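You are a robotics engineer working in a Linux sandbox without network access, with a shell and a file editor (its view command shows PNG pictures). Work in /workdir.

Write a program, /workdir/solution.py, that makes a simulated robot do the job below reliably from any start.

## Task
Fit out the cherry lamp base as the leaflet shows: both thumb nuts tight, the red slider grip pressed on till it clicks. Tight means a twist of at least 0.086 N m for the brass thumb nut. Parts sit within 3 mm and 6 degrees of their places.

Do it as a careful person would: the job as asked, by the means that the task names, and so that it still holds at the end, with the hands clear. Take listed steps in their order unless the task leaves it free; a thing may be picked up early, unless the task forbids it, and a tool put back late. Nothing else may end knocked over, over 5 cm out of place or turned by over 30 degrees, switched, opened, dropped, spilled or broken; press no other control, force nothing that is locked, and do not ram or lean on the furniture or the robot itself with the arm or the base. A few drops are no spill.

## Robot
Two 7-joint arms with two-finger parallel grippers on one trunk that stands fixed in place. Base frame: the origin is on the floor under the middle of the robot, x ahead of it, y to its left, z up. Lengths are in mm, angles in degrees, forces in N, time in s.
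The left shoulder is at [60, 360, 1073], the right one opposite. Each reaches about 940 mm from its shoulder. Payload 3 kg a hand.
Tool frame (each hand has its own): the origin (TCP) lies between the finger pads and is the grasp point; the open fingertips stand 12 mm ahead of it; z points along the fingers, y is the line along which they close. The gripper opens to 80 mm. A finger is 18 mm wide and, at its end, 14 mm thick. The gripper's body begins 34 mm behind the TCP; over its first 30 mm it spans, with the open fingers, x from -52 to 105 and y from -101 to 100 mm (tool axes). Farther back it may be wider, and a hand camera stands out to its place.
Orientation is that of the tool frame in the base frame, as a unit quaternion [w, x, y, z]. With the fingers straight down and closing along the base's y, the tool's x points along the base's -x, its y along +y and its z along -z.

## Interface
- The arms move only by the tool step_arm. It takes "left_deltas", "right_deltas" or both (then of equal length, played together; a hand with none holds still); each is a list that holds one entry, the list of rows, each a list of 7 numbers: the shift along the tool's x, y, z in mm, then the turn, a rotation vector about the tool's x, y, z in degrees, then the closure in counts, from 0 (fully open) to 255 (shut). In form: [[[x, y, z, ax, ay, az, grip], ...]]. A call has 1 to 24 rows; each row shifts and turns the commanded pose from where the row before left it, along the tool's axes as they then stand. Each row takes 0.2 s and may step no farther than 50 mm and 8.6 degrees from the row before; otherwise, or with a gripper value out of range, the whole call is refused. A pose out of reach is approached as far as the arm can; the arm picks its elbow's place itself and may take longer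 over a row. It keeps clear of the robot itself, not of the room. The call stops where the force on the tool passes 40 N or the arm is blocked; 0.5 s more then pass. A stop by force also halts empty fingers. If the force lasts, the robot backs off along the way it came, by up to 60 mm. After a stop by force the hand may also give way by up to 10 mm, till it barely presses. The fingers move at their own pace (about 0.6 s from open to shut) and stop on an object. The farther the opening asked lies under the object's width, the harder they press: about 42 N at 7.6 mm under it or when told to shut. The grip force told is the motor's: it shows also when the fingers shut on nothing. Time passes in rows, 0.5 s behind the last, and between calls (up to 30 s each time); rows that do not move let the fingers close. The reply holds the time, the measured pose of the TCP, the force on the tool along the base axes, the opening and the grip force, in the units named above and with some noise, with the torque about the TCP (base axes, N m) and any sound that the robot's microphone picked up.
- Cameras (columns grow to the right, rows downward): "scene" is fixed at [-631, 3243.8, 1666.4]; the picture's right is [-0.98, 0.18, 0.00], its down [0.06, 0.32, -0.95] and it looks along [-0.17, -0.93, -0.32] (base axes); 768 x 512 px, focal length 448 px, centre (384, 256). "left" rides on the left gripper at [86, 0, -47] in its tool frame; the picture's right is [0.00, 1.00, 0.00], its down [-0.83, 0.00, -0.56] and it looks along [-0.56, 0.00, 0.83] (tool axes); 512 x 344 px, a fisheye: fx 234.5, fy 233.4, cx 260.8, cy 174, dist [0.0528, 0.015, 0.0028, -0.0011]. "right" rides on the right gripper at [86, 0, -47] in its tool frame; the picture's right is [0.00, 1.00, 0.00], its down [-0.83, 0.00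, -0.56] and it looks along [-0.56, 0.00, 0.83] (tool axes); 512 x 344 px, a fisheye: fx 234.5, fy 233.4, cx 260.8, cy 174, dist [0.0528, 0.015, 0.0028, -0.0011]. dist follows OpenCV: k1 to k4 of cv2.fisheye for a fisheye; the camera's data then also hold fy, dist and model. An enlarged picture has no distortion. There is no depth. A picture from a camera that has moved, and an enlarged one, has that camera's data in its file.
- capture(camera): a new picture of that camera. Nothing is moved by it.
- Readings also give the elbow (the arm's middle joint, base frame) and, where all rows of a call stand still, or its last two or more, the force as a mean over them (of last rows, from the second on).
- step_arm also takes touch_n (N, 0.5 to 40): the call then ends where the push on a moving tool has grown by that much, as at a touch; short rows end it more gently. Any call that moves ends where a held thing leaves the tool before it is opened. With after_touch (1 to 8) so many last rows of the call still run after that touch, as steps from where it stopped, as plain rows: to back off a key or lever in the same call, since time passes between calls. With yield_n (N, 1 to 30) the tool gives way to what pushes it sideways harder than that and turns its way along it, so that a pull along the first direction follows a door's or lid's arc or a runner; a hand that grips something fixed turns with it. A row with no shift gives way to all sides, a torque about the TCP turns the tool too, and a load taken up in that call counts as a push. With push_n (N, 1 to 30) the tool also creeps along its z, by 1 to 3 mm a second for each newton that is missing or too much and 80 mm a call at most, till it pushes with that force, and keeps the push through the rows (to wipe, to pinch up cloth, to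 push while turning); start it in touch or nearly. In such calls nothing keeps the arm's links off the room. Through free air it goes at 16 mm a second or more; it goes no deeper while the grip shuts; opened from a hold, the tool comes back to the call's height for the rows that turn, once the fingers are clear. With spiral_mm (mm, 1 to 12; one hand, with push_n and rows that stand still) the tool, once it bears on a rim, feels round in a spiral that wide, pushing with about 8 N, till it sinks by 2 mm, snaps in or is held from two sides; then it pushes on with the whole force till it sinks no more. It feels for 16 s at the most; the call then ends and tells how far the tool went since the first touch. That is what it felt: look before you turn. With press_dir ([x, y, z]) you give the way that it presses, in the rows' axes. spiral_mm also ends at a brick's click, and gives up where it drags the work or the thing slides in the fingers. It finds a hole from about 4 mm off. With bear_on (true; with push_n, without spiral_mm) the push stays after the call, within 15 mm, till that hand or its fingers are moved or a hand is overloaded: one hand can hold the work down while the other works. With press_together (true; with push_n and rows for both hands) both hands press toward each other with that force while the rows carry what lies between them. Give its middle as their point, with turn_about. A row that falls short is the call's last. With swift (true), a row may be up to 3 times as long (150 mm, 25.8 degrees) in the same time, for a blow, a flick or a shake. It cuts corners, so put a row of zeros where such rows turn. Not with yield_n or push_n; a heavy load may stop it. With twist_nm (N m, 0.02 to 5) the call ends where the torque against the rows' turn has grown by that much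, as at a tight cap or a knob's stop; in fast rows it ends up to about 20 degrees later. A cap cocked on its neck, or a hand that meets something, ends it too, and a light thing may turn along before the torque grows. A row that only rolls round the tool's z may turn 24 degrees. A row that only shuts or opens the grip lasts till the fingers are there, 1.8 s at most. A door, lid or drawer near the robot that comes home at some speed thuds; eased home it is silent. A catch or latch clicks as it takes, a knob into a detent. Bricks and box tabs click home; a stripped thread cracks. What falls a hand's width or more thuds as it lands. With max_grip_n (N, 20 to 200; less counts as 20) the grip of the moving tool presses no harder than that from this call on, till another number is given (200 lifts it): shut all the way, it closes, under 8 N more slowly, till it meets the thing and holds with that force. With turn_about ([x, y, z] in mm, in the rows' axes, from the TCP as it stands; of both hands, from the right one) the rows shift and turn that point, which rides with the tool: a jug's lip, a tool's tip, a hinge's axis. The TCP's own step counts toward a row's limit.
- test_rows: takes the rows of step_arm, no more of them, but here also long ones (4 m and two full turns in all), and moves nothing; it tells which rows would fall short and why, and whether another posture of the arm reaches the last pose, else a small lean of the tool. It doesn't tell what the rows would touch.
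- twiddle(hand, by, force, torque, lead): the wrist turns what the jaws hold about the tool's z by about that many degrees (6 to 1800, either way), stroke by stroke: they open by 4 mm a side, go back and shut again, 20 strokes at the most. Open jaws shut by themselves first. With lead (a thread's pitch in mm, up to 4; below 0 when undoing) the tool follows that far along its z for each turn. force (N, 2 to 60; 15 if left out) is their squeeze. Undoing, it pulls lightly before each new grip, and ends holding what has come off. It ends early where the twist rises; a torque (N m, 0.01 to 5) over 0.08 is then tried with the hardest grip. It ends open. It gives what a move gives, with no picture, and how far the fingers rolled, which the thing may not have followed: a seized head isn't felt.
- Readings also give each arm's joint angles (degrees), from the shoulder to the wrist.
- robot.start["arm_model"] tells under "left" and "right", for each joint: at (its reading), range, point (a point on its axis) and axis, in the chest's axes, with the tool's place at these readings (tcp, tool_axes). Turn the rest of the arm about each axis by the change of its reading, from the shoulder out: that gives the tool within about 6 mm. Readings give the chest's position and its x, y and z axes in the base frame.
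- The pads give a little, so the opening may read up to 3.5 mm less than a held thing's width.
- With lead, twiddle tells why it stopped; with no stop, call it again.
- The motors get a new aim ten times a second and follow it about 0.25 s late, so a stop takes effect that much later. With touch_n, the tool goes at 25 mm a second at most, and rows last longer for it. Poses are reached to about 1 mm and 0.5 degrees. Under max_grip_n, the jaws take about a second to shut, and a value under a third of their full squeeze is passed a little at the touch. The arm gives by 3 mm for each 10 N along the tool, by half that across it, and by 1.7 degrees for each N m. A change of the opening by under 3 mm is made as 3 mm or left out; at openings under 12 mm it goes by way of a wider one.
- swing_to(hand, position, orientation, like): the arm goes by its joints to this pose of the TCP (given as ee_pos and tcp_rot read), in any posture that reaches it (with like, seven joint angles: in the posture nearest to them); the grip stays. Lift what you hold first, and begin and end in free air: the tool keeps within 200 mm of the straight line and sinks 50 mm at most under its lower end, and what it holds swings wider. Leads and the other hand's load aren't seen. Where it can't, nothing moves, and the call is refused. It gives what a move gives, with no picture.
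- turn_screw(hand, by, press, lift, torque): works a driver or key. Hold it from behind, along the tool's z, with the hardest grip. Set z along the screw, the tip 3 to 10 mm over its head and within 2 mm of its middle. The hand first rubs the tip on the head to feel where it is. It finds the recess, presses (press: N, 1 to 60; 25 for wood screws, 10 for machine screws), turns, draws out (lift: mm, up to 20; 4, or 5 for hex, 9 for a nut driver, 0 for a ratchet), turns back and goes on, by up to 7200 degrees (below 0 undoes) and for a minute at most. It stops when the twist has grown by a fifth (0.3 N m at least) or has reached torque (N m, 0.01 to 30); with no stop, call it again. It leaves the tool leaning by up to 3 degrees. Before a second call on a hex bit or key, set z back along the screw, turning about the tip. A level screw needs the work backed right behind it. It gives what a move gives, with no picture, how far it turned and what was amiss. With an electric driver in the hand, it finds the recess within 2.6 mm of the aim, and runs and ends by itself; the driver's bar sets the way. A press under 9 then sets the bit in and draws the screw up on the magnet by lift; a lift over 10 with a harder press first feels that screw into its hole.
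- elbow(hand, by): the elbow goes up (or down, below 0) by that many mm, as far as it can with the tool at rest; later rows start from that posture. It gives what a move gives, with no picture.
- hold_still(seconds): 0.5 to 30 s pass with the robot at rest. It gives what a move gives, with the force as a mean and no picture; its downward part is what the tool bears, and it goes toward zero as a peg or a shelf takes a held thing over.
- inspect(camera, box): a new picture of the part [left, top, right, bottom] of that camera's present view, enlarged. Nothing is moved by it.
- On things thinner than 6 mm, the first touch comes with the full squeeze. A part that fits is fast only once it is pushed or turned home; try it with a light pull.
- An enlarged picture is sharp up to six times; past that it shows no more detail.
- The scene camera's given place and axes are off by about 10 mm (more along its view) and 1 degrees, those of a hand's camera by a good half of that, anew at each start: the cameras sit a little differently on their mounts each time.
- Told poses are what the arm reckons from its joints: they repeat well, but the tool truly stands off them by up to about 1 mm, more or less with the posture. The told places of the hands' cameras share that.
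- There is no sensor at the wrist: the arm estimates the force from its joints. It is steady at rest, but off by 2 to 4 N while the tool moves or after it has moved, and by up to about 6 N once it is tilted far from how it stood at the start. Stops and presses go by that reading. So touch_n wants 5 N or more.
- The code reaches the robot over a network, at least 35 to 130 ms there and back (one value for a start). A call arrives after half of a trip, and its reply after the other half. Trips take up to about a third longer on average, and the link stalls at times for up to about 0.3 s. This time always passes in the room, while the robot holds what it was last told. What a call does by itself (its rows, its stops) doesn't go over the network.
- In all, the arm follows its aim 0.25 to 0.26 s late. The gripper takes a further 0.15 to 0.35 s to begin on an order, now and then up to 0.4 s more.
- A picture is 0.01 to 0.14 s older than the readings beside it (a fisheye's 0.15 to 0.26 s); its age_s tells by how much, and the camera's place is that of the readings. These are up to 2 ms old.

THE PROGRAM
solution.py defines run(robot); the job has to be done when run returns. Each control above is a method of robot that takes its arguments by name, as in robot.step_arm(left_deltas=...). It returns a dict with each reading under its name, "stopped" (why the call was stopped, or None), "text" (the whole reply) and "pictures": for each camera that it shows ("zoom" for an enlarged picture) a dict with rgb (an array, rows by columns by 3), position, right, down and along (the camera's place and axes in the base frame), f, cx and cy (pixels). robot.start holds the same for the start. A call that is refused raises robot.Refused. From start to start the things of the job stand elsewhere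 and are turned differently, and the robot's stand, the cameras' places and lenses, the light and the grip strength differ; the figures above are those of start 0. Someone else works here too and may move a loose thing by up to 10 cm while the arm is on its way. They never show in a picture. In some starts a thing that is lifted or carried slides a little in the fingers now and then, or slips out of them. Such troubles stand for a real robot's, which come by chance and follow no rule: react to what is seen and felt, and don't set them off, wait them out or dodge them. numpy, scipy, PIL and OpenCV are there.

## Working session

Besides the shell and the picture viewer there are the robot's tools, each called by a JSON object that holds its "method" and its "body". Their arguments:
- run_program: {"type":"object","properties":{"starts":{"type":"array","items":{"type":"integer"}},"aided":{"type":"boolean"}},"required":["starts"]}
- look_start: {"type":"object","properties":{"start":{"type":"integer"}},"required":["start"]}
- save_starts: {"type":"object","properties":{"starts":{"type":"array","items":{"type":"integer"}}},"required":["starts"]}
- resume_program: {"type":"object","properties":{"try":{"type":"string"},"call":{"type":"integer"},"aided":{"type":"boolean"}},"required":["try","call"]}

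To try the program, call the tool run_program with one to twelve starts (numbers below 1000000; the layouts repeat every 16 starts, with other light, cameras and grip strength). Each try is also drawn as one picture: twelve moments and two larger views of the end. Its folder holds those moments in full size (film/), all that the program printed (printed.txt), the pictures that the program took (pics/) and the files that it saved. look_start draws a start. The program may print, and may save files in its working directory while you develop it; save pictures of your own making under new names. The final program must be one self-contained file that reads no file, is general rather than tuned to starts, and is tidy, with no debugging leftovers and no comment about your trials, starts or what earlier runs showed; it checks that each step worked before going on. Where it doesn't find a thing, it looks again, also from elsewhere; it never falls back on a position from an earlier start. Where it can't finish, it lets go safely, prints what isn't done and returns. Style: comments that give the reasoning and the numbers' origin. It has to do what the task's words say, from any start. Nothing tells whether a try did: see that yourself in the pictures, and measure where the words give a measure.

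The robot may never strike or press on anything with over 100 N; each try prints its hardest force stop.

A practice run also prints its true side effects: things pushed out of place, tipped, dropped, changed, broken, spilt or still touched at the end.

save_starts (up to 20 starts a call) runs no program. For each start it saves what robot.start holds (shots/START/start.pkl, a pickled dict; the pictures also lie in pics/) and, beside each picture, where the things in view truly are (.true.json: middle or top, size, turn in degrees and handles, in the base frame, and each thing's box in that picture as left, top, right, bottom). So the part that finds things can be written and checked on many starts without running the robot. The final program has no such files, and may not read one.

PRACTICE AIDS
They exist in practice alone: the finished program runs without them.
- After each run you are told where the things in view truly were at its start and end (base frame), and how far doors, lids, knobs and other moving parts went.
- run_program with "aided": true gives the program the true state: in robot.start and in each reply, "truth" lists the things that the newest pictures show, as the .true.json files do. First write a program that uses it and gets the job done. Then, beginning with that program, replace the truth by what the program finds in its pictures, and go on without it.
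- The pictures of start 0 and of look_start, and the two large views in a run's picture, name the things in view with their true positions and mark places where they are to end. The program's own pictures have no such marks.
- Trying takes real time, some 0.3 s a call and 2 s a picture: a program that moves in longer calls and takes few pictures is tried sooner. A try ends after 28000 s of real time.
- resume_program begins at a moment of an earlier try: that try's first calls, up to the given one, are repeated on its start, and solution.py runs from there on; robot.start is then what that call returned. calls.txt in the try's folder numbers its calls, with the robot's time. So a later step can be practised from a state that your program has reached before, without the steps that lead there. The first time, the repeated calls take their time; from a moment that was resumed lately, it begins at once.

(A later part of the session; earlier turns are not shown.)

```bash
cd /workdir/dev && cat p3_arm.py p4_room.py
```

```text
# ------------------------------------------------------------------------------ arms

class Chain:
    """An arm's joints as robot.start tells them, worked for many postures at once."""

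    def __init__(self, model, chest):
        self.zero, self.range = np.array(model["at"]), np.array(model["range"], float)
        self.points = apply(chest, model["point"])
        self.axes = np.array(model["axis"]) @ chest[:3, :3].T
        self.axes /= norm(self.axes, axis=1, keepdims=True)
        self.tool = chest @ frame(model["tcp"], Rotation.from_matrix(np.transpose(model["tool_axes"])).as_matrix())
        self.shoulder = self.points[0]

    def forward(self, joints):
        """Tool poses, and a point on each joint's axis and that axis."""
        pose = np.tile(np.eye(4), (len(joints), 1, 1))
        points, axes = [], []
        for i, (point, axis) in enumerate(zip(self.points, self.axes)):
            points.append(pose[:, :3, :3] @ point + pose[:, :3, 3])
            axes.append(pose[:, :3, :3] @ axis)
            angle = np.radians(joints[:, i] - self.zero[i])[:, None, None]
            cross = np.cross(np.eye(3), axis)
            link = np.tile(np.eye(4), (len(joints), 1, 1))
            link[:, :3, :3] += np.sin(angle) * cross + (1 - np.cos(angle)) * cross @ cross
            link[:, :3, 3] = point - link[:, :3, :3] @ point
            pose = pose @ link
        return pose @ self.tool, np.stack(points, 1), np.stack(axes, 1)

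    def solve(self, goals):
        """Postures for the tool poses with the elbow straight up, and which of them are sound."""
        goals = np.asarray(goals)
        out = goals[:, :3, 3] - self.shoulder
        joints = np.tile([0.0, 30, 0, 95, 0, 55, 0], (len(goals), 1))
        joints[:, 0] = np.degrees(np.arctan2(out[:, 1], out[:, 0])) * np.sign(self.axes[0, 2])
        pose, _, axes = self.forward(joints)
        sine = (np.cross(pose[:, :3, 1], goals[:, :3, 1]) * axes[:, 6]).sum(1)
        joints[:, 6] = np.degrees(np.arctan2(sine, (pose[:, :3, 1] * goals[:, :3, 1]).sum(1)))
        for _ in range(25):
            pose, points, axes = self.forward(joints)
            spin = Rotation.from_matrix(goals[:, :3, :3] @ pose[:, :3, :3].transpose(0, 2, 1)).as_rotvec()
            error = np.c_[(goals - pose)[:, :3, 3] / 300, spin]
            rate = np.concatenate([np.cross(axes, pose[:, None, :3, 3] - points) / 300, axes], 2)
            rate[:, 2] = 0      # the third joint, which swings the elbow aside, stays put
            change = np.linalg.solve(rate @ rate.transpose(0, 2, 1) + 1e-4 * np.eye(7), rate @ error[..., None])
            change = np.degrees(change[..., 0])
            joints += change / np.maximum(1, abs(change).max(1, keepdims=True) / 20)
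            joints[:, 3] = joints[:, 3].clip(32, None)      # the arm is at full stretch at 27
        middle = self.range[6].mean()
        joints[:, 6] = wrap(joints[:, 6] - middle) + middle
        within = ((joints > self.range[:, 0] + 6) & (joints < self.range[:, 1] - 6)).all(1)
        return joints, within & (norm(error, axis=1) < 0.002)

    def balls(self, joints):
        """Centres and radii of balls that hold the elbow, the forearm and the wrist."""
        pose, points, axes = self.forward(joints)
        centres = [points[:, 3] - 72 * axes[:, 3], points[:, 3] + 72 * axes[:, 3],
                   (points[:, 3] + points[:, 5]) / 2, points[:, 5], points[:, 5] + 72 * axes[:, 5],
                   pose[:, :3, 3] - 230 * pose[:, :3, 2]]
        return np.stack(centres, 1), np.array([58, 58, 80, 66, 58, 60])


def box_points(low, high, step):
    """Points on the faces of a box."""
    axes = [np.linspace(a, b, int(abs(b - a) / step) + 2) for a, b in zip(low, high)]
    grid = np.stack(np.meshgrid(*axes, indexing="ij"), -1)
    inner = np.zeros(grid.shape[:3], bool)
    inner[1:-1, 1:-1, 1:-1] = True
    return grid[~inner]


# The hand in its tool frame: the data sheet's outline, split up as the other hand's camera shows it.
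HAND = np.concatenate([box_points(*box) for box in (
    ((-20, -101, -50), (20, 101, -34), 7),          # body, lower part
    ((-26, -101, -100), (26, 101, -50), 10),        # body, upper part
    ((-52, -17, -80), (-26, 17, -43), 7),           # box on its side
    ((26, -7, -100), (80, 7, -72), 10),             # camera's bracket
    ((-40, -92, -152), (40, 102, -100), 16),        # the wrist's button grip and cable
    ((-42, -42, -230), (42, 42, -152), 20))]
    + [apply(frame((90.5, 0, -67), turn((0, -34, 0))), box_points((-13, -16, -12), (13, 16, 12), 6))])     # camera


def finger_points(opening):
    half = opening / 2
    slant = box_points((-10, 0, -22), (10, 14.2, -7), 5)
    slant[:, 1] += half - 0.8 * (slant[:, 2] + 7)
    one = np.r_[box_points((-9, half, -7), (9, half + 14.2, 12), 4), slant,
                box_points((-11, half + 7, -34), (11, half + 27, -22), 6)]
    return np.r_[one, one * (1, -1, 1)]


class Arm:
    """One arm: its moves, its fingers and its camera."""

    def __init__(self, link, name):
        self.link, self.name = link, name
        start = link.last
        chest = frame(start["chest position"], np.transpose(start["chest axes"]))
        self.chain = Chain(start["arm_model"][name], chest)
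        self.aim = self.pose        # the commanded pose, from which rows count
        self.closure = 0
        self.gripped = 0.0          # the opening at which the fingers took hold
        self.held, self.load = None, np.zeros((0, 3))
        self.camera_error = np.eye(4)
        self.camera_mount, self.mount_count = np.eye(4), 0
        self.first_view = self.finger_view = self.view(start["pictures"][name])

    def reading(self, what):
        return self.link.last[f"{self.name}_{what}"]

    @property
    def pose(self):
        w, x, y, z = self.reading("tcp_rot")
        return frame(self.reading("ee_pos"), Rotation.from_quat([x, y, z, w]).as_matrix())

    @property
    def joints(self):
        return np.array(self.reading("joint angles"), float)

    @property
    def opening(self):
        return float(self.reading("grip_width"))

    def hold(self, part, pose):
        """Notes the pose and the points, in the tool frame, of what the hand holds."""
        self.held = pose
        self.load = np.zeros((0, 3)) if part is None else Body(part.shape, pose).outline(0)[::4]

    def view(self, picture):
        """Wraps a picture. The told mount is averaged, as the told turn has only three digits."""
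        view = View(picture, self, self.opening)
        off = inv(self.pose @ self.camera_mount) @ view.told
        self.mount_count += 1
        self.camera_mount = self.camera_mount @ nudge(np.r_[off[:3, 3], turn_vector(off[:3, :3])] / self.mount_count)
        return view

    def capture(self):
        self.link.settle()
        return self.view(self.link.call("capture", camera=self.name)["pictures"][self.name])

    def zoom(self, box):
        self.link.settle()
        return self.view(self.link.call("inspect", camera=self.name, box=[int(v) for v in box])["pictures"]["zoom"])

    def zoom_on(self, points, least=84, most=260):
        """An enlarged picture that holds the points; under 84 pixels there is no more detail."""
        pixels = self.first_view.pixels(apply(inv(self.pose @ self.camera_mount @ self.camera_error), points))
        size = np.clip(np.ptp(pixels, axis=0).max() + 16, least, most)
        middle = np.clip((pixels.min(0) + pixels.max(0)) / 2, size / 2,
                         np.array(self.first_view.rgb.shape[1::-1]) - size / 2)
        return self.zoom([*(middle - size / 2), *(middle + size / 2)])

    def rows(self, rows, **options):
        """Plays rows of six numbers; returns why they were stopped, or None."""
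        rows = [[*map(float, row), self.closure] for row in rows]
        reply = self.link.call("step_arm", **{f"{self.name}_deltas": [rows]}, **options)
        for row in rows:
            self.aim = self.aim @ nudge(row[:6])
        if reply["stopped"]:
            self.aim = self.pose
        return reply["stopped"]

    def line(self, goal, stride=25.0, **options):
        """Moves straight to a pose in rows of `stride` mm; returns why it stopped short, or None."""
        way = inv(self.aim) @ goal
        spin = turn_vector(way[:3, :3])
        count = int(max(norm(way[:3, 3]) / stride, norm(spin) / 6)) + 1
        rows = [[*(turn(spin * i / count).T @ way[:3, 3] / count), *(spin / count)] for i in range(count)]
        for first in range(0, count, 24):
            stopped = self.rows(rows[first:first + 24], **options)
            if stopped:
                return stopped
        return None

    def open_to(self, width, **options):
        self.closure = int(np.clip(round(255 * (1 - width / 80)), 0, 255))
        self.rows([np.zeros(6)], **options)

    def swing(self, goal, joints):
        x, y, z, w = Rotation.from_matrix(goal[:3, :3]).as_quat()
        reply = self.link.call("swing_to", hand=self.name, position=goal[:3, 3].tolist(),
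                               orientation=[float(v) for v in (w, x, y, z)], like=joints.tolist())
        self.aim = self.pose if reply["stopped"] else goal
        return reply["stopped"]

    def twiddle(self, by):
        """Screws on what is between the fingers; returns how far they rolled and why they stopped."""
        reply = self.link.call("twiddle", hand=self.name, by=by, lead=PITCH, torque=TIGHTEN)
        self.aim, self.closure = self.pose, int(255 * (1 - self.opening / 80))
        return reply["fingers rolled"], reply["stopped"]


class Link:
    """The robot, with its newest readings at hand."""

    def __init__(self, robot):
        self.robot, self.last = robot, robot.start
        self.moved = self.clicked = False

    def call(self, tool, **arguments):
        reply = getattr(self.robot, tool)(**arguments)
        if "clock" in reply:
            self.last = reply
        self.clicked |= any(sound in str(reply.get("heard")) for sound in ("snap", "click"))
        self.moved = tool in ("step_arm", "swing_to", "twiddle")
        return reply

    def settle(self):
        """A move's last millimetres come late, and a picture is up to 0.26 s older than its pose."""
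        if self.moved:
            self.call("hold_still", seconds=0.6)


# ------------------------------------------------------------------------------ the room

MARGINS = (1, 2, 3, 5, 8, 12)       # the steps in which clearance is told
HIGH = BENCH_Z + 165                # a TCP this high carries any part clear over the post


def leaning_board(points):
    """The largest steep plane among the points, as a leaflet on its stand is.

    Returns its pose (x along its foot, y up its face) and the x at which it stands, or None.
    """
    points = points[points[:, 2] > BENCH_Z + 50]
    if len(points) < 3000:
        return None
    random = np.random.default_rng(0)
    some = points[random.integers(len(points), size=3000)]
    a, b, c = some[:1500].reshape(3, -1, 3)
    normals = np.cross(b - a, c - a)
    normals /= norm(normals, axis=1, keepdims=True) + 1e-9
    near = abs(some @ normals.T - (a * normals).sum(1)) < 6
    counts = near.sum(0) * (abs(normals[:, 2]) > 0.2) * (abs(normals[:, 2]) < 0.75)
    on = some[near[:, counts.argmax()]]
    if counts.max() * len(points) / len(some) < 2500 or np.ptp(np.percentile(on[:, 2], (5, 95))) < 70:
        return None
    for _ in range(3):
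        middle = on.mean(0)
        normal = np.linalg.svd(on - middle, full_matrices=False)[2][2]
        on = points[abs((points - middle) @ normal) < 8]
    normal *= np.sign(normal[2])
    along = np.cross((0, 0, 1), normal) / norm(normal[:2])
    up = np.cross(normal, along)
    pose = frame(middle - up * (middle[2] - BENCH_Z) / up[2], np.column_stack([along, up, normal]))
    counts, bounds = np.histogram(apply(inv(pose), on)[:, 0], np.arange(-1000, 1001))
    stands = ndimage.binary_closing(ndimage.uniform_filter1d(counts, 5) >= 3, np.ones(80))
    return (pose, bounds[:-1][stands]) if stands.any() else None


class Room:
    """Where the arms may go: the bench with its wall, what stands on it, and the other arm."""

    CELL, CORNER, SIZE = 2.0, (-400.0, -440.0), (460, 600)      # the height map, in the bench's frame

    def __init__(self, arms, bench):
        self.arms, self.bench = arms, bench
        self.clutter = np.zeros(self.SIZE, np.float32)      # heights of what is not part of the kit
        self.boards = np.zeros(self.SIZE, np.float32)       # heights of the leaflets
        self.heights, self.grown = self.clutter, []
        self.update([])

    def cells(self, points):
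        """The map's cells under the points, and the points' heights over the bench."""
        local = apply(inv(self.bench.pose), points)
        cells = ((local[..., :2] - self.CORNER) / self.CELL).astype(int).clip(0, np.array(self.SIZE) - 1)
        return (cells[..., 0], cells[..., 1]), local[..., 2]

    def paint(self, heights, points):
        np.maximum.at(heights, *self.cells(points))
        return heights

    def spread(self, heights, by, operation=cv2.MORPH_DILATE):
        size = 2 * int(by / self.CELL + 0.5) + 1
        return cv2.morphologyEx(heights, operation, cv2.getStructuringElement(cv2.MORPH_ELLIPSE, (size, size)))

    def learn(self, clouds):
        """Takes in the points of several stereo pairs."""
        clouds = [cloud[cloud[:, 2] > BENCH_Z + 18] for cloud in clouds]    # lower down, the noise rules
        self.boards = np.zeros(self.SIZE, np.float32)
        while True:
            board = leaning_board(np.concatenate(clouds))
            if board is None:
                break
            pose, stretches = board
            up = np.arange(0, 320, 1.2)
            for x in stretches:
                self.paint(self.boards, apply(pose, np.c_[x + 0 * up, up, 0 * up + 2]))
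            clouds = [cloud[(abs(on[:, 2]) > 20) | (abs(on[:, :1] - stretches[::8]).min(1) > 15)]
                      for cloud in clouds for on in [apply(inv(pose), cloud)]]
        trees = [cKDTree(cloud) for cloud in clouds]
        self.clutter = np.zeros(self.SIZE, np.float32)
        for cloud in clouds:        # a point counts where another pair bears it out
            votes = sum(np.isfinite(tree.query(cloud, 4, distance_upper_bound=4)[0][:, -1]) for tree in trees)
            self.paint(self.clutter, cloud[votes >= 2] + (0, 0, 3))

    def footprint(self, body, margin):
        rows, columns = self.cells(body.tops(5))[0]
        mask = cv2.fillConvexPoly(np.zeros(self.SIZE, np.uint8), cv2.convexHull(np.c_[columns, rows].astype(np.int32)), 1)
        return self.spread(mask, margin) > 0

    def forget(self, body):
        """Takes what stereo made of a known body, stray points included, out of the clutter."""
        self.clutter[self.footprint(body, 10)] = 0
        self.clutter[self.footprint(body, 24) & (self.clutter < min(body.tops()[:, 2].max() - BENCH_Z + 28, 52))] = 0

    def update(self, bodies):
        """Draws the map anew, with these bodies on it."""
        # Stereo sees edges only: the plain faces between them are filled in.
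        self.heights = np.maximum(self.spread(self.clutter, 16, cv2.MORPH_CLOSE), self.boards)
        for body in bodies:
            self.paint(self.heights, body.tops())
        self.heights[:, :int((BENCH_END - self.CORNER[1]) / self.CELL)] = 2000
        self.grown = [self.spread(self.heights, margin) for margin in MARGINS]

    def clearance(self, poses, opening, load=()):
        """For each pose of a hand, the largest of the margins that it keeps; 0 if none."""
        fingers = finger_points(opening)
        points = np.r_[fingers, np.reshape(load, (-1, 3)), HAND]
        # The fingertips are meant to come down close over what the part rests on.
        share = np.r_[np.zeros(len(fingers)), np.ones(len(points) - len(fingers))]
        kept = np.zeros(len(poses))
        for i, pose in enumerate(poses):
            cells, z = self.cells(apply(pose, points))
            for margin, grown in zip(MARGINS, self.grown):
                if (z < grown[cells] + share * margin).any():
                    break
                kept[i] = margin
        return kept

    def other(self, arm):
        return self.arms[self.arms[0] is arm]

    def wall_gap(self, arm, joints):
        centres, radii = arm.chain.balls(joints)
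        return (apply(inv(self.bench.pose), centres)[..., 1] - BENCH_END - radii).min(1)

    def arm_gap(self, arm, joints):
        """For each posture, the least room between this arm and the other, hands included."""
        def balls(arm, joints):
            centres, radii = arm.chain.balls(joints)
            hand = arm.chain.forward(joints)[0] @ (0, 0, -70, 1)
            return np.concatenate([centres, hand[:, None, :3]], 1), np.r_[radii, 125]
        other = self.other(arm)
        (mine, radii), (others, _) = balls(arm, joints), balls(other, other.joints[None])
        return (norm(mine[:, :, None] - others[0], axis=-1) - radii[:, None] - radii).min((1, 2))

    def reaches(self, arm, poses):
        joints, sound = arm.chain.solve(poses)
        return sound & (self.wall_gap(arm, joints) > 6)

    def travel(self, arm, goal):
        """Swings to a pose: straight, else over the top, else by way of the bench's front."""
        def high(pose):
            return raised(pose, max(HIGH - pose[2, 3], 0))

        def front(pose):
            place = apply(self.bench.pose, (-130, 0, 240))
            place[:2] += 0.15 * (arm.chain.shoulder - place)[:2]
            return frame(place, pose[:3, :3])
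        start, best = arm.pose, None
        for route in ([goal], [high(start), goal], [high(goal), goal], [high(start), high(goal), goal],
                      [high(start), front(start), front(goal), high(goal), goal]):
            route = [b for a, b in zip([start] + route, route) if abs(a - b).max() > 1e-6]
            stops, sound = arm.chain.solve(route)
            if not sound.all():
                continue
            path = np.concatenate([np.linspace(a, b, int(abs(b - a).max() / 1.5) + 2)
                                   for a, b in zip([arm.joints, *stops], stops)])
            room = np.min([self.clearance(arm.chain.forward(path)[0], arm.opening, arm.load),
                           self.wall_gap(arm, path), self.arm_gap(arm, path) - 10], axis=0)
            if best is None or room.min() > best[0]:
                best = room.min(), route, stops
            if room.min() >= min(MARGINS[-1], room[0], room[-1]) > 0:
                break
        else:
            if best is None or best[0] < min(2, room[0]):
                raise Trouble(f"the {arm.name} arm has no clear way to {goal[:3, 3].round()}")
        for pose, joints in zip(*best[1:]):
            stopped = arm.swing(pose, joints)
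            if stopped:
                raise Trouble(f"the {arm.name} arm was stopped on its way: {stopped}")

    def park(self, arm):
        """Draws an arm back before its own shoulder, as far outward as the wall allows."""
        side = np.sign(arm.chain.shoulder[1])
        goals = [hand_down(arm.chain.shoulder * (1, 1, 0) + (330, side * out, 1080)) for out in (150, 75, 0, -75, -150)]
        joints, sound = arm.chain.solve(goals)
        hand_gap = apply(inv(self.bench.pose), np.array(goals)[:, :3, 3])[:, 1] - BENCH_END - 110
        gap = np.where(sound, np.minimum(self.wall_gap(arm, joints), hand_gap), -1e3)
        goal = goals[np.minimum(gap, 40).argmax()]
        if norm(goal[:3, 3] - arm.pose[:3, 3]) > 80:
            self.travel(arm, goal)
```

```bash
cd /workdir/dev && cat p5_survey.py p6_plan.py
```

```text
# ------------------------------------------------------------------------------ the kit

HOVER = 65.0        # this far over a grasp, the part lies in the middle of the camera's picture
LEVEL = (3, 3, 0.3, 0.05, 0.05, 3)      # spread of a pose that is known to stand level


def plain(red, blue):
    return abs(red) < 0.2 and abs(blue) < 0.25


class Part(Body):
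    """A part of the kit.

    `widths` are what the fingers close on, across its y and across its x; a round part has one.
    `tip` is how far over its underside the fingertips hold it, and `shift` how far from its middle
    they may. `seat` is its place in the lamp base's frame; from `mouth` over that on, it can catch
    on something. `colour` judges log(red / green) and log(blue / green), the mat being grey.
    """

    def __init__(self, name, shape, widths, tip, seat, mouth, colour=plain, shift=0.0, rest=0.0, squeeze=200):
        super().__init__(shape)
        self.name, self.tip, self.seat, self.mouth = name, tip, frame(seat), mouth
        self.colour, self.shift, self.rest, self.squeeze = colour, shift, rest, squeeze
        self.round = len(widths) == 1
        self.yaws = np.arange(0, 360, 15 if self.round else 90)
        self.widths = np.resize(widths, len(self.yaws))
        self.height = shape.tops()[:, 2].max()
        # The liner sinks deeper than the fingers may go: it is let go this far over its seat.
        self.drop = max(0.0, 1.7 - tip - seat[2])
        self.done = False
        self.misses = []        # places where a closer look did not find it

    def grasp(self, yaw, lean, shift=0.0):
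        """The tool's pose in the part's frame: the fingers' last 8 mm bear on it."""
        angle = np.radians(abs(lean))
        place = (shift, 0, self.tip + 4 * np.cos(angle) + 8 * np.sin(angle))
        return hand_down(place, yaw, lean) @ frame((0, 0, -8))

    def turns(self):
        """The turns about its upright axis that leave it as it was."""
        return self.yaws if self.round else np.array([0, 180])

    def spread(self, spread):
        return np.array(spread, float) * (1, 1, 1, 1, 1, 1e-3 if self.round else 1)


def kit():
    """The parts in the leaflet's order. The thin-walled ones are held more gently."""
    def nut(side):
        return Part("thumb nut", nut_shape(), (15.8,), 4.0, (side * STUD_X, 0, 7.8), 5.3,
                    lambda red, blue: blue < -0.08 and red - blue > 0.12 and red < 0.45)
    return [
        Part("pocket liner", liner_shape(), (42.6, 67.0), 18.0, (0, 0, -30), 30,
             lambda red, blue: blue - red > 0.22, shift=20),
        Part("dimmer module", module_shape(), (24.1, 56.0), 23.5, (0, 0, -21.8), 20, shift=15),
        Part("dimmer insert", insert_shape(), (34.4, 66.8), 2.0, (0, 0, 0.5), 10, shift=20),
        # The plate is taken by its top step: its full width leaves the open jaws no play.
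        Part("switch plate", plate_shape(), (61.5, np.nan), 2.7, (0, 0, 0), 13, shift=38, rest=PLATE_REST),
        nut(-1), nut(1),
        Part("slider grip", grip_shape(), (26.7, 11.9), 2.5, (0, 0, 11), 6, lambda red, blue: red > 0.2 and blue > -0.2),
        Part("pierced dome", dome_shape(), (47.2,), 8.0, (0, POST_Y, 0), 10)]


def jaws_for(width):
    """The opening with which the fingers come down round a part."""
    return width + 8


# ------------------------------------------------------------------------------ finding things

class Survey:
    """Finds the bench, the lamp base and the parts, and keeps the room's map up to date."""

    def __init__(self, arms, parts):
        self.arms, self.parts = arms, parts
        self.base = Body(base_shape())
        self.fixtures = []
        self.white = {}
        self.stale = True       # whether the bench has to be looked over anew
        for arm in arms:
            Fit([], [], camera=(4, 4, 4, 0.6, 0.6, 0.6), finger_views=[arm.first_view]).search()
            arm.finger_view = arm.zoom((100, 124, 420, 344))
        self.room = Room(arms, self.find_bench())

    def find_bench(self):
        views = [arm.first_view for arm in self.arms]
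        for roll in (30, -60, 0):
            plan = Plan(flat(0, 0, BENCH_Z), (250, 1250), (-850, 850), 4.0)
            score, pose = plan.matches(views, bench_shape(), 0, np.arange(-70, 71), 1)[0]
            if score > 0.38:
                bench = Body(bench_shape(), pose)
                Fit(views, [(bench, (6, 6, 0.1, 0.01, 0.01, 1))]).refine()
                return bench
            for arm in self.arms:       # turning on the spot is all that is safe while the wall is unknown
                arm.line(arm.aim @ flat(0, 0, 0, roll))
                views.append(arm.capture())
        raise Trouble("the bench with the grey mat is not to be seen")

    def bodies(self, but=None):
        return [body for body in [self.base, *self.fixtures, *self.parts] if body.pose is not None and body is not but]

    def scan(self, from_behind):
        """Pictures all along the bench, 80 mm apart: a wide and an enlarged one from each place."""
        bench = self.room.bench.pose
        heading, lean, xs = (180, -15, range(110, -61, -20)) if from_behind else (0, 0, range(-65, -166, -20))
        stations = {arm: [] for arm in self.arms}
        for y in range(-170, 471, 80):
            poses = [bench @ hand_down((x, y, 285), heading, lean) for x in xs]
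            arm = min(self.arms, key=lambda arm: norm(arm.chain.shoulder - poses[0][:3, 3]))
            stations[arm] += [pose for pose, ok in zip(poses, self.room.reaches(arm, poses)) if ok][:1]
        wide, close = [], []
        for arm in self.arms[::-1]:
            if stations[arm]:
                self.room.park(self.room.other(arm))
                arm.open_to(80)
            for pose in stations[arm]:
                self.room.travel(arm, pose)
                wide.append(arm.capture())
                close.append(arm.zoom((131, 0, 381, 250)))      # all that the fingers leave free
        return wide, close

    def sweep(self):
        """Looks the bench over from the front, and from behind if something is still missing."""
        loose = [part for part in self.parts if not part.done]
        for part in loose:
            part.pose = None
        for from_behind in (False, True):
            wide, close = self.scan(from_behind)
            if not self.find_base(close):
                continue
            first = not self.white
            if first:
                self.calibrate(close)
            if first or not from_behind:
                self.room.learn([stereo(a, b) for a, b in zip(wide, wide[1:]) if a.arm is b.arm])
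            if first:
                self.room.forget(self.base)
                self.room.update([self.base])
                self.calibrate(close + self.circle_base())
            self.find_parts(close, [part for part in loose if part.pose is None])
            for body in self.bodies():
                self.room.forget(body)
            self.room.update(self.bodies())
            if all(part.pose is not None for part in loose):
                break
        if self.base.pose is None:
            raise Trouble("the lamp base is not to be seen")
        self.stale = False

    def base_middle(self):
        """Points around the pocket and the post."""
        return apply(self.base.pose, [(x, y, 0) for x in (-70, 70) for y in (-55, 85)])

    def circle_base(self):
        """Close pictures of the base from opposite sides, in which a camera's errors show reversed."""
        arm = min(self.arms, key=lambda arm: norm(arm.chain.shoulder - self.base.pose[:3, 3]))
        self.room.park(self.room.other(arm))
        views = []
        for heading in yaw_of(self.room.bench.pose) + np.array([0, -45, 45, -90, 90]):
            poses = [hand_down(self.base.pose[:3, 3] + (0, 0, height), heading + yaw)
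                     for height, yaw in ((140, 0), (80, -90), (80, 90))]
            if self.room.reaches(arm, poses).all():
                for pose in poses:
                    self.room.travel(arm, pose)
                    views.append(arm.zoom_on(self.base_middle(), most=300))
                break
        return views

    def move_base(self, pose):
        """What is fitted already goes with the base."""
        for part in self.parts:
            if part.done:
                part.pose = pose @ inv(self.base.pose) @ part.pose
        self.base.pose = pose

    def find_base(self, views):
        plan = Plan(self.room.bench.pose, (-230, 260), (-340, 340), 2.0)
        score, pose = plan.matches(views, self.base.shape, BASE_HEIGHT, np.arange(-180, 180, 2), 1)[0]
        if score > 0.27:
            base = Body(self.base.shape, pose)
            Fit(views, [(base, LEVEL)]).refine()
            if self.base.pose is None or norm(apply(inv(self.base.pose) @ base.pose, (60, 0, 0)) - (60, 0, 0)) > 4:
                self.move_base(base.pose)
        return self.base.pose is not None

    def calibrate(self, views):
        """The cameras sit a little differently each time: the base and the fingers tell how."""
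        spread = np.array([3, 3, 0.6, 0.05, 0.05, 1])
        mat = apply(self.room.bench.pose, [(x, y, 0) for x in range(-150, 150, 15) for y in range(-280, 281, 15)])
        for arm in sorted(self.arms, key=lambda arm: norm(arm.chain.shoulder - self.base.pose[:3, 3])):
            mine = [view for view in views if view.arm is arm] or [arm.first_view]
            Fit(mine, [(self.base, spread)], camera=(2, 2, 2, 0.6, 0.6, 0.6), finger_views=[arm.finger_view]).refine(20)
            spread = spread / 10        # the nearer arm has settled where the base is
            grey = np.concatenate([view.colours(mat, [self.base]) for view in mine + [arm.first_view]])
            self.white[arm] = np.median(grey[grey.mean(1) >= np.median(grey.mean(1))], axis=0)
        Fit(views, [(self.room.bench, (6, 6, 0.1, 0.01, 0.01, 1))]).refine(12)

    def coloured_like(self, part, body, views):
        """Whether the body has the part's colour in the picture that shows it best lit."""
        points = body.tops(3)
        seen = [np.median(colours, axis=0) - self.white[view.arm] for view in views
                for colours in [view.colours(points, [self.base])] if len(colours) > len(points) / 3]
        if not seen:
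            return False
        red, green, blue = max(seen, key=np.mean)
        return part.colour(red - green, blue - green)

    def find_parts(self, views, parts):
        """Larger parts first, since the small ones' outlines also fit details of the large."""
        plan = Plan(self.room.bench.pose, (-230, 260), (-340, 480), 1.5)
        for part in sorted(parts, key=lambda part: -np.ptp(part.shape.tops(), axis=0).max()):
            taken = np.any([self.room.footprint(body, 2) for body in self.bodies() if body not in self.fixtures], axis=0)
            yaws = [0] if part.round else np.arange(0, 180, 110 / np.ptp(part.shape.tops()[:, 0]) + 1)
            found = []
            for rest in {0.0, part.rest}:
                for score, pose in plan.matches(views, part.shape, rest, yaws, 10, [self.base]):
                    body = Body(part.shape, pose)
                    under = self.room.footprint(body, 0)
                    if score < 0.2 or taken[under].mean() > 0.2 or np.percentile(self.room.clutter[under], 80) > part.height + rest + 22:
                        continue
                    score += Fit(views, [(body, part.spread(LEVEL))], self.bodies()).refine(4)
                    score -= 0.15 * sum(norm(place - body.pose[:3, 3]) < 10 for place in part.misses)
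                    if score > 0.62 and self.coloured_like(part, body, views):
                        found.append((score, body.pose))
            log('found', part.name, *[f'{s:.2f}@{p[:3, 3].round(1)}' for s, p in sorted(found, key=lambda f: -f[0])[:2]])
            if found:
                part.pose = max(found, key=lambda find: find[0])[1]
                if part.pose[2, 3] > BENCH_Z + 6 and not self.fixtures:
                    block = Shape()
                    block.solid((-55, -32, -PLATE_REST), (55, 32, 0))
                    self.fixtures.append(Body(block, part.pose))

# ------------------------------------------------------------------------------ planning

LEANS = np.array([0, *(side * lean for lean in (5, 10, 13, 16, 20, 24, 28, 33, 40) for side in (-1, 1))])
Way = namedtuple("Way", "merit arm grasp width goal final")


class Planner:
    """Chooses arm and grasp such that the hand has room both where a part is and where it goes."""

    def __init__(self, survey):
        self.survey, self.room = survey, survey.room

    def worth(self, arm, hands, opening):
        """Rates poses of a hand by their clearance; -inf where it is out of reach or would touch."""
        sound = np.ones(len(hands), bool)
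        for lift in (0, HOVER):
            if sound.any():
                sound[sound] = self.room.reaches(arm, raised(hands[sound], lift))
        kept = np.zeros(len(hands))
        kept[sound] = self.room.clearance(hands[sound], opening)
        # From the robot's side the camera has the best light.
        facing = -hands[:, :2, 0] @ self.room.bench.pose[:2, 0]
        return np.where(kept > 0, 11 - 11 / kept.clip(1) + 0.4 * facing, -np.inf)

    def merits(self, arm, part, pose, shift=0.0):
        """Rates each yaw and lean of the hand on the part at this pose; upright is the surest hold."""
        merit = np.full((len(part.yaws), len(LEANS)), -np.inf)
        for width in set(part.widths[:1] if shift else part.widths[np.isfinite(part.widths)]):
            some = part.widths == width
            hands = np.array([pose @ part.grasp(yaw, lean, shift) for yaw in part.yaws[some] for lean in LEANS])
            merit[some] = self.worth(arm, hands, jaws_for(width)).reshape(-1, len(LEANS))
        return merit - 0.1 * abs(LEANS) - 1.2 * (LEANS != 0) - 2 * (shift != 0)

    def carry(self, arm, part, here, goal, shift=0.0, final=False):
        """The best way to take the part to `goal`, given the merits `here` where it is."""
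        best = Way(-np.inf, arm, None, None, goal, final)
        if np.isinf(here).all():
            return best
        there = self.merits(arm, part, goal, shift)
        options = zip(np.searchsorted(part.yaws, part.turns()), part.turns())
        for steps, turned in [(0, 0)] if shift else options:
            ends = np.array([here, np.roll(there, -steps, 0)])
            if final:       # a nut is screwed on about the tool's axis
                ends[..., abs(LEANS) > (0 if part.name == "thumb nut" else 20)] = -np.inf
            both = ends.min(0) + 0.2 * ends.sum(0)
            yaw, lean = np.unravel_index(both.argmax(), both.shape)
            if both.max() > best.merit:
                best = Way(both.max(), arm, part.grasp(part.yaws[yaw], LEANS[lean], shift), part.widths[yaw],
                           goal @ flat(0, 0, 0, turned), final)
        return best

    def spots(self, part):
        """Poses for the part on free places of the mat, the roomiest first."""
        room = self.room
        free = ndimage.distance_transform_edt(room.heights < 1) * room.CELL
        places = apply(room.bench.pose, [(x, y, 0) for x in range(-160, 131, 15) for y in range(-220, 271, 15)])
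        gaps = free[room.cells(places)[0]] - norm(part.shape.tops()[:, :2], axis=1).max()
        chosen = []
        for place, gap in sorted(zip(places, gaps), key=lambda pair: -pair[1]):
            if gap > 8 and len(chosen) < 16 and all(norm(place - other) > 45 for other in chosen):
                chosen.append(place)
                yield [flat(*place, yaw_of(room.bench.pose) + yaw) for yaw in range(0, 360, 45)]

    def plan(self, part, seat):
        """The way to the part's seat or, where no grasp serves at both ends, to a place to change over."""
        self.room.update(self.survey.bodies(part))
        arms = self.survey.arms
        here = {(arm, 0): self.merits(arm, part, part.pose) for arm in arms}
        ways = [self.carry(arm, part, here[arm, 0], seat, final=True) for arm in arms]
        if part.shift and max(merit.max() for merit in here.values()) < 3:
            here.update({(arm, shift): self.merits(arm, part, part.pose, shift)
                         for arm in arms for shift in (-part.shift, part.shift)})
        enough = 1.2 * max(merit.max() for merit in here.values()) - 3      # a change over costs 3
        for spots in self.spots(part):
            if max(way.merit for way in ways) >= enough:
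                break
            for spot in spots[:1 if part.round else 4 if len(here) == len(arms) else 8]:
                onward = max(self.carry(arm, part, self.merits(arm, part, spot), seat, final=True).merit for arm in arms)
                for (arm, shift), merits in here.items():
                    way = self.carry(arm, part, merits, spot, shift)
                    ways.append(way._replace(merit=min(way.merit, onward) + 0.1 * onward - 3))
        way = max(ways, key=lambda way: way.merit)
        if way.merit == -np.inf:
            raise Trouble(f"no hand has the room and the reach to take the {part.name} to its place")
        log('plan', part.name, way.arm.name, 'merit', round(way.merit, 1), 'grasp', way.grasp[:3, 3].round(), 'lean', round(180 - tilt_of(way.grasp)), 'yaw', round(yaw_of(part.pose @ way.grasp @ np.diag([-1., 1, -1, 1]))), 'clear', self.room.clearance([part.pose @ way.grasp, way.goal @ way.grasp], jaws_for(way.width)), 'to', 'seat' if way.final else way.goal[:2, 3].round(), round(yaw_of(way.goal @ way.grasp @ np.diag([-1., 1, -1, 1]))))
        return way

    def resting_place(self, arm, part):
        """A free place at which the arm can set down the part as it holds it now."""
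        self.room.update(self.survey.bodies(part))
        best = -np.inf, None
        for spots in self.spots(part):
            worth = self.worth(arm, np.array(spots) @ inv(arm.held), jaws_for(arm.opening))
            best = max(best, (worth.max(), spots[worth.argmax()]), key=lambda pair: pair[0])
            if best[0] > 9:
                break
        if best[1] is None:
            raise Trouble(f"there is no free place for the {part.name}")
        return best[1]
```

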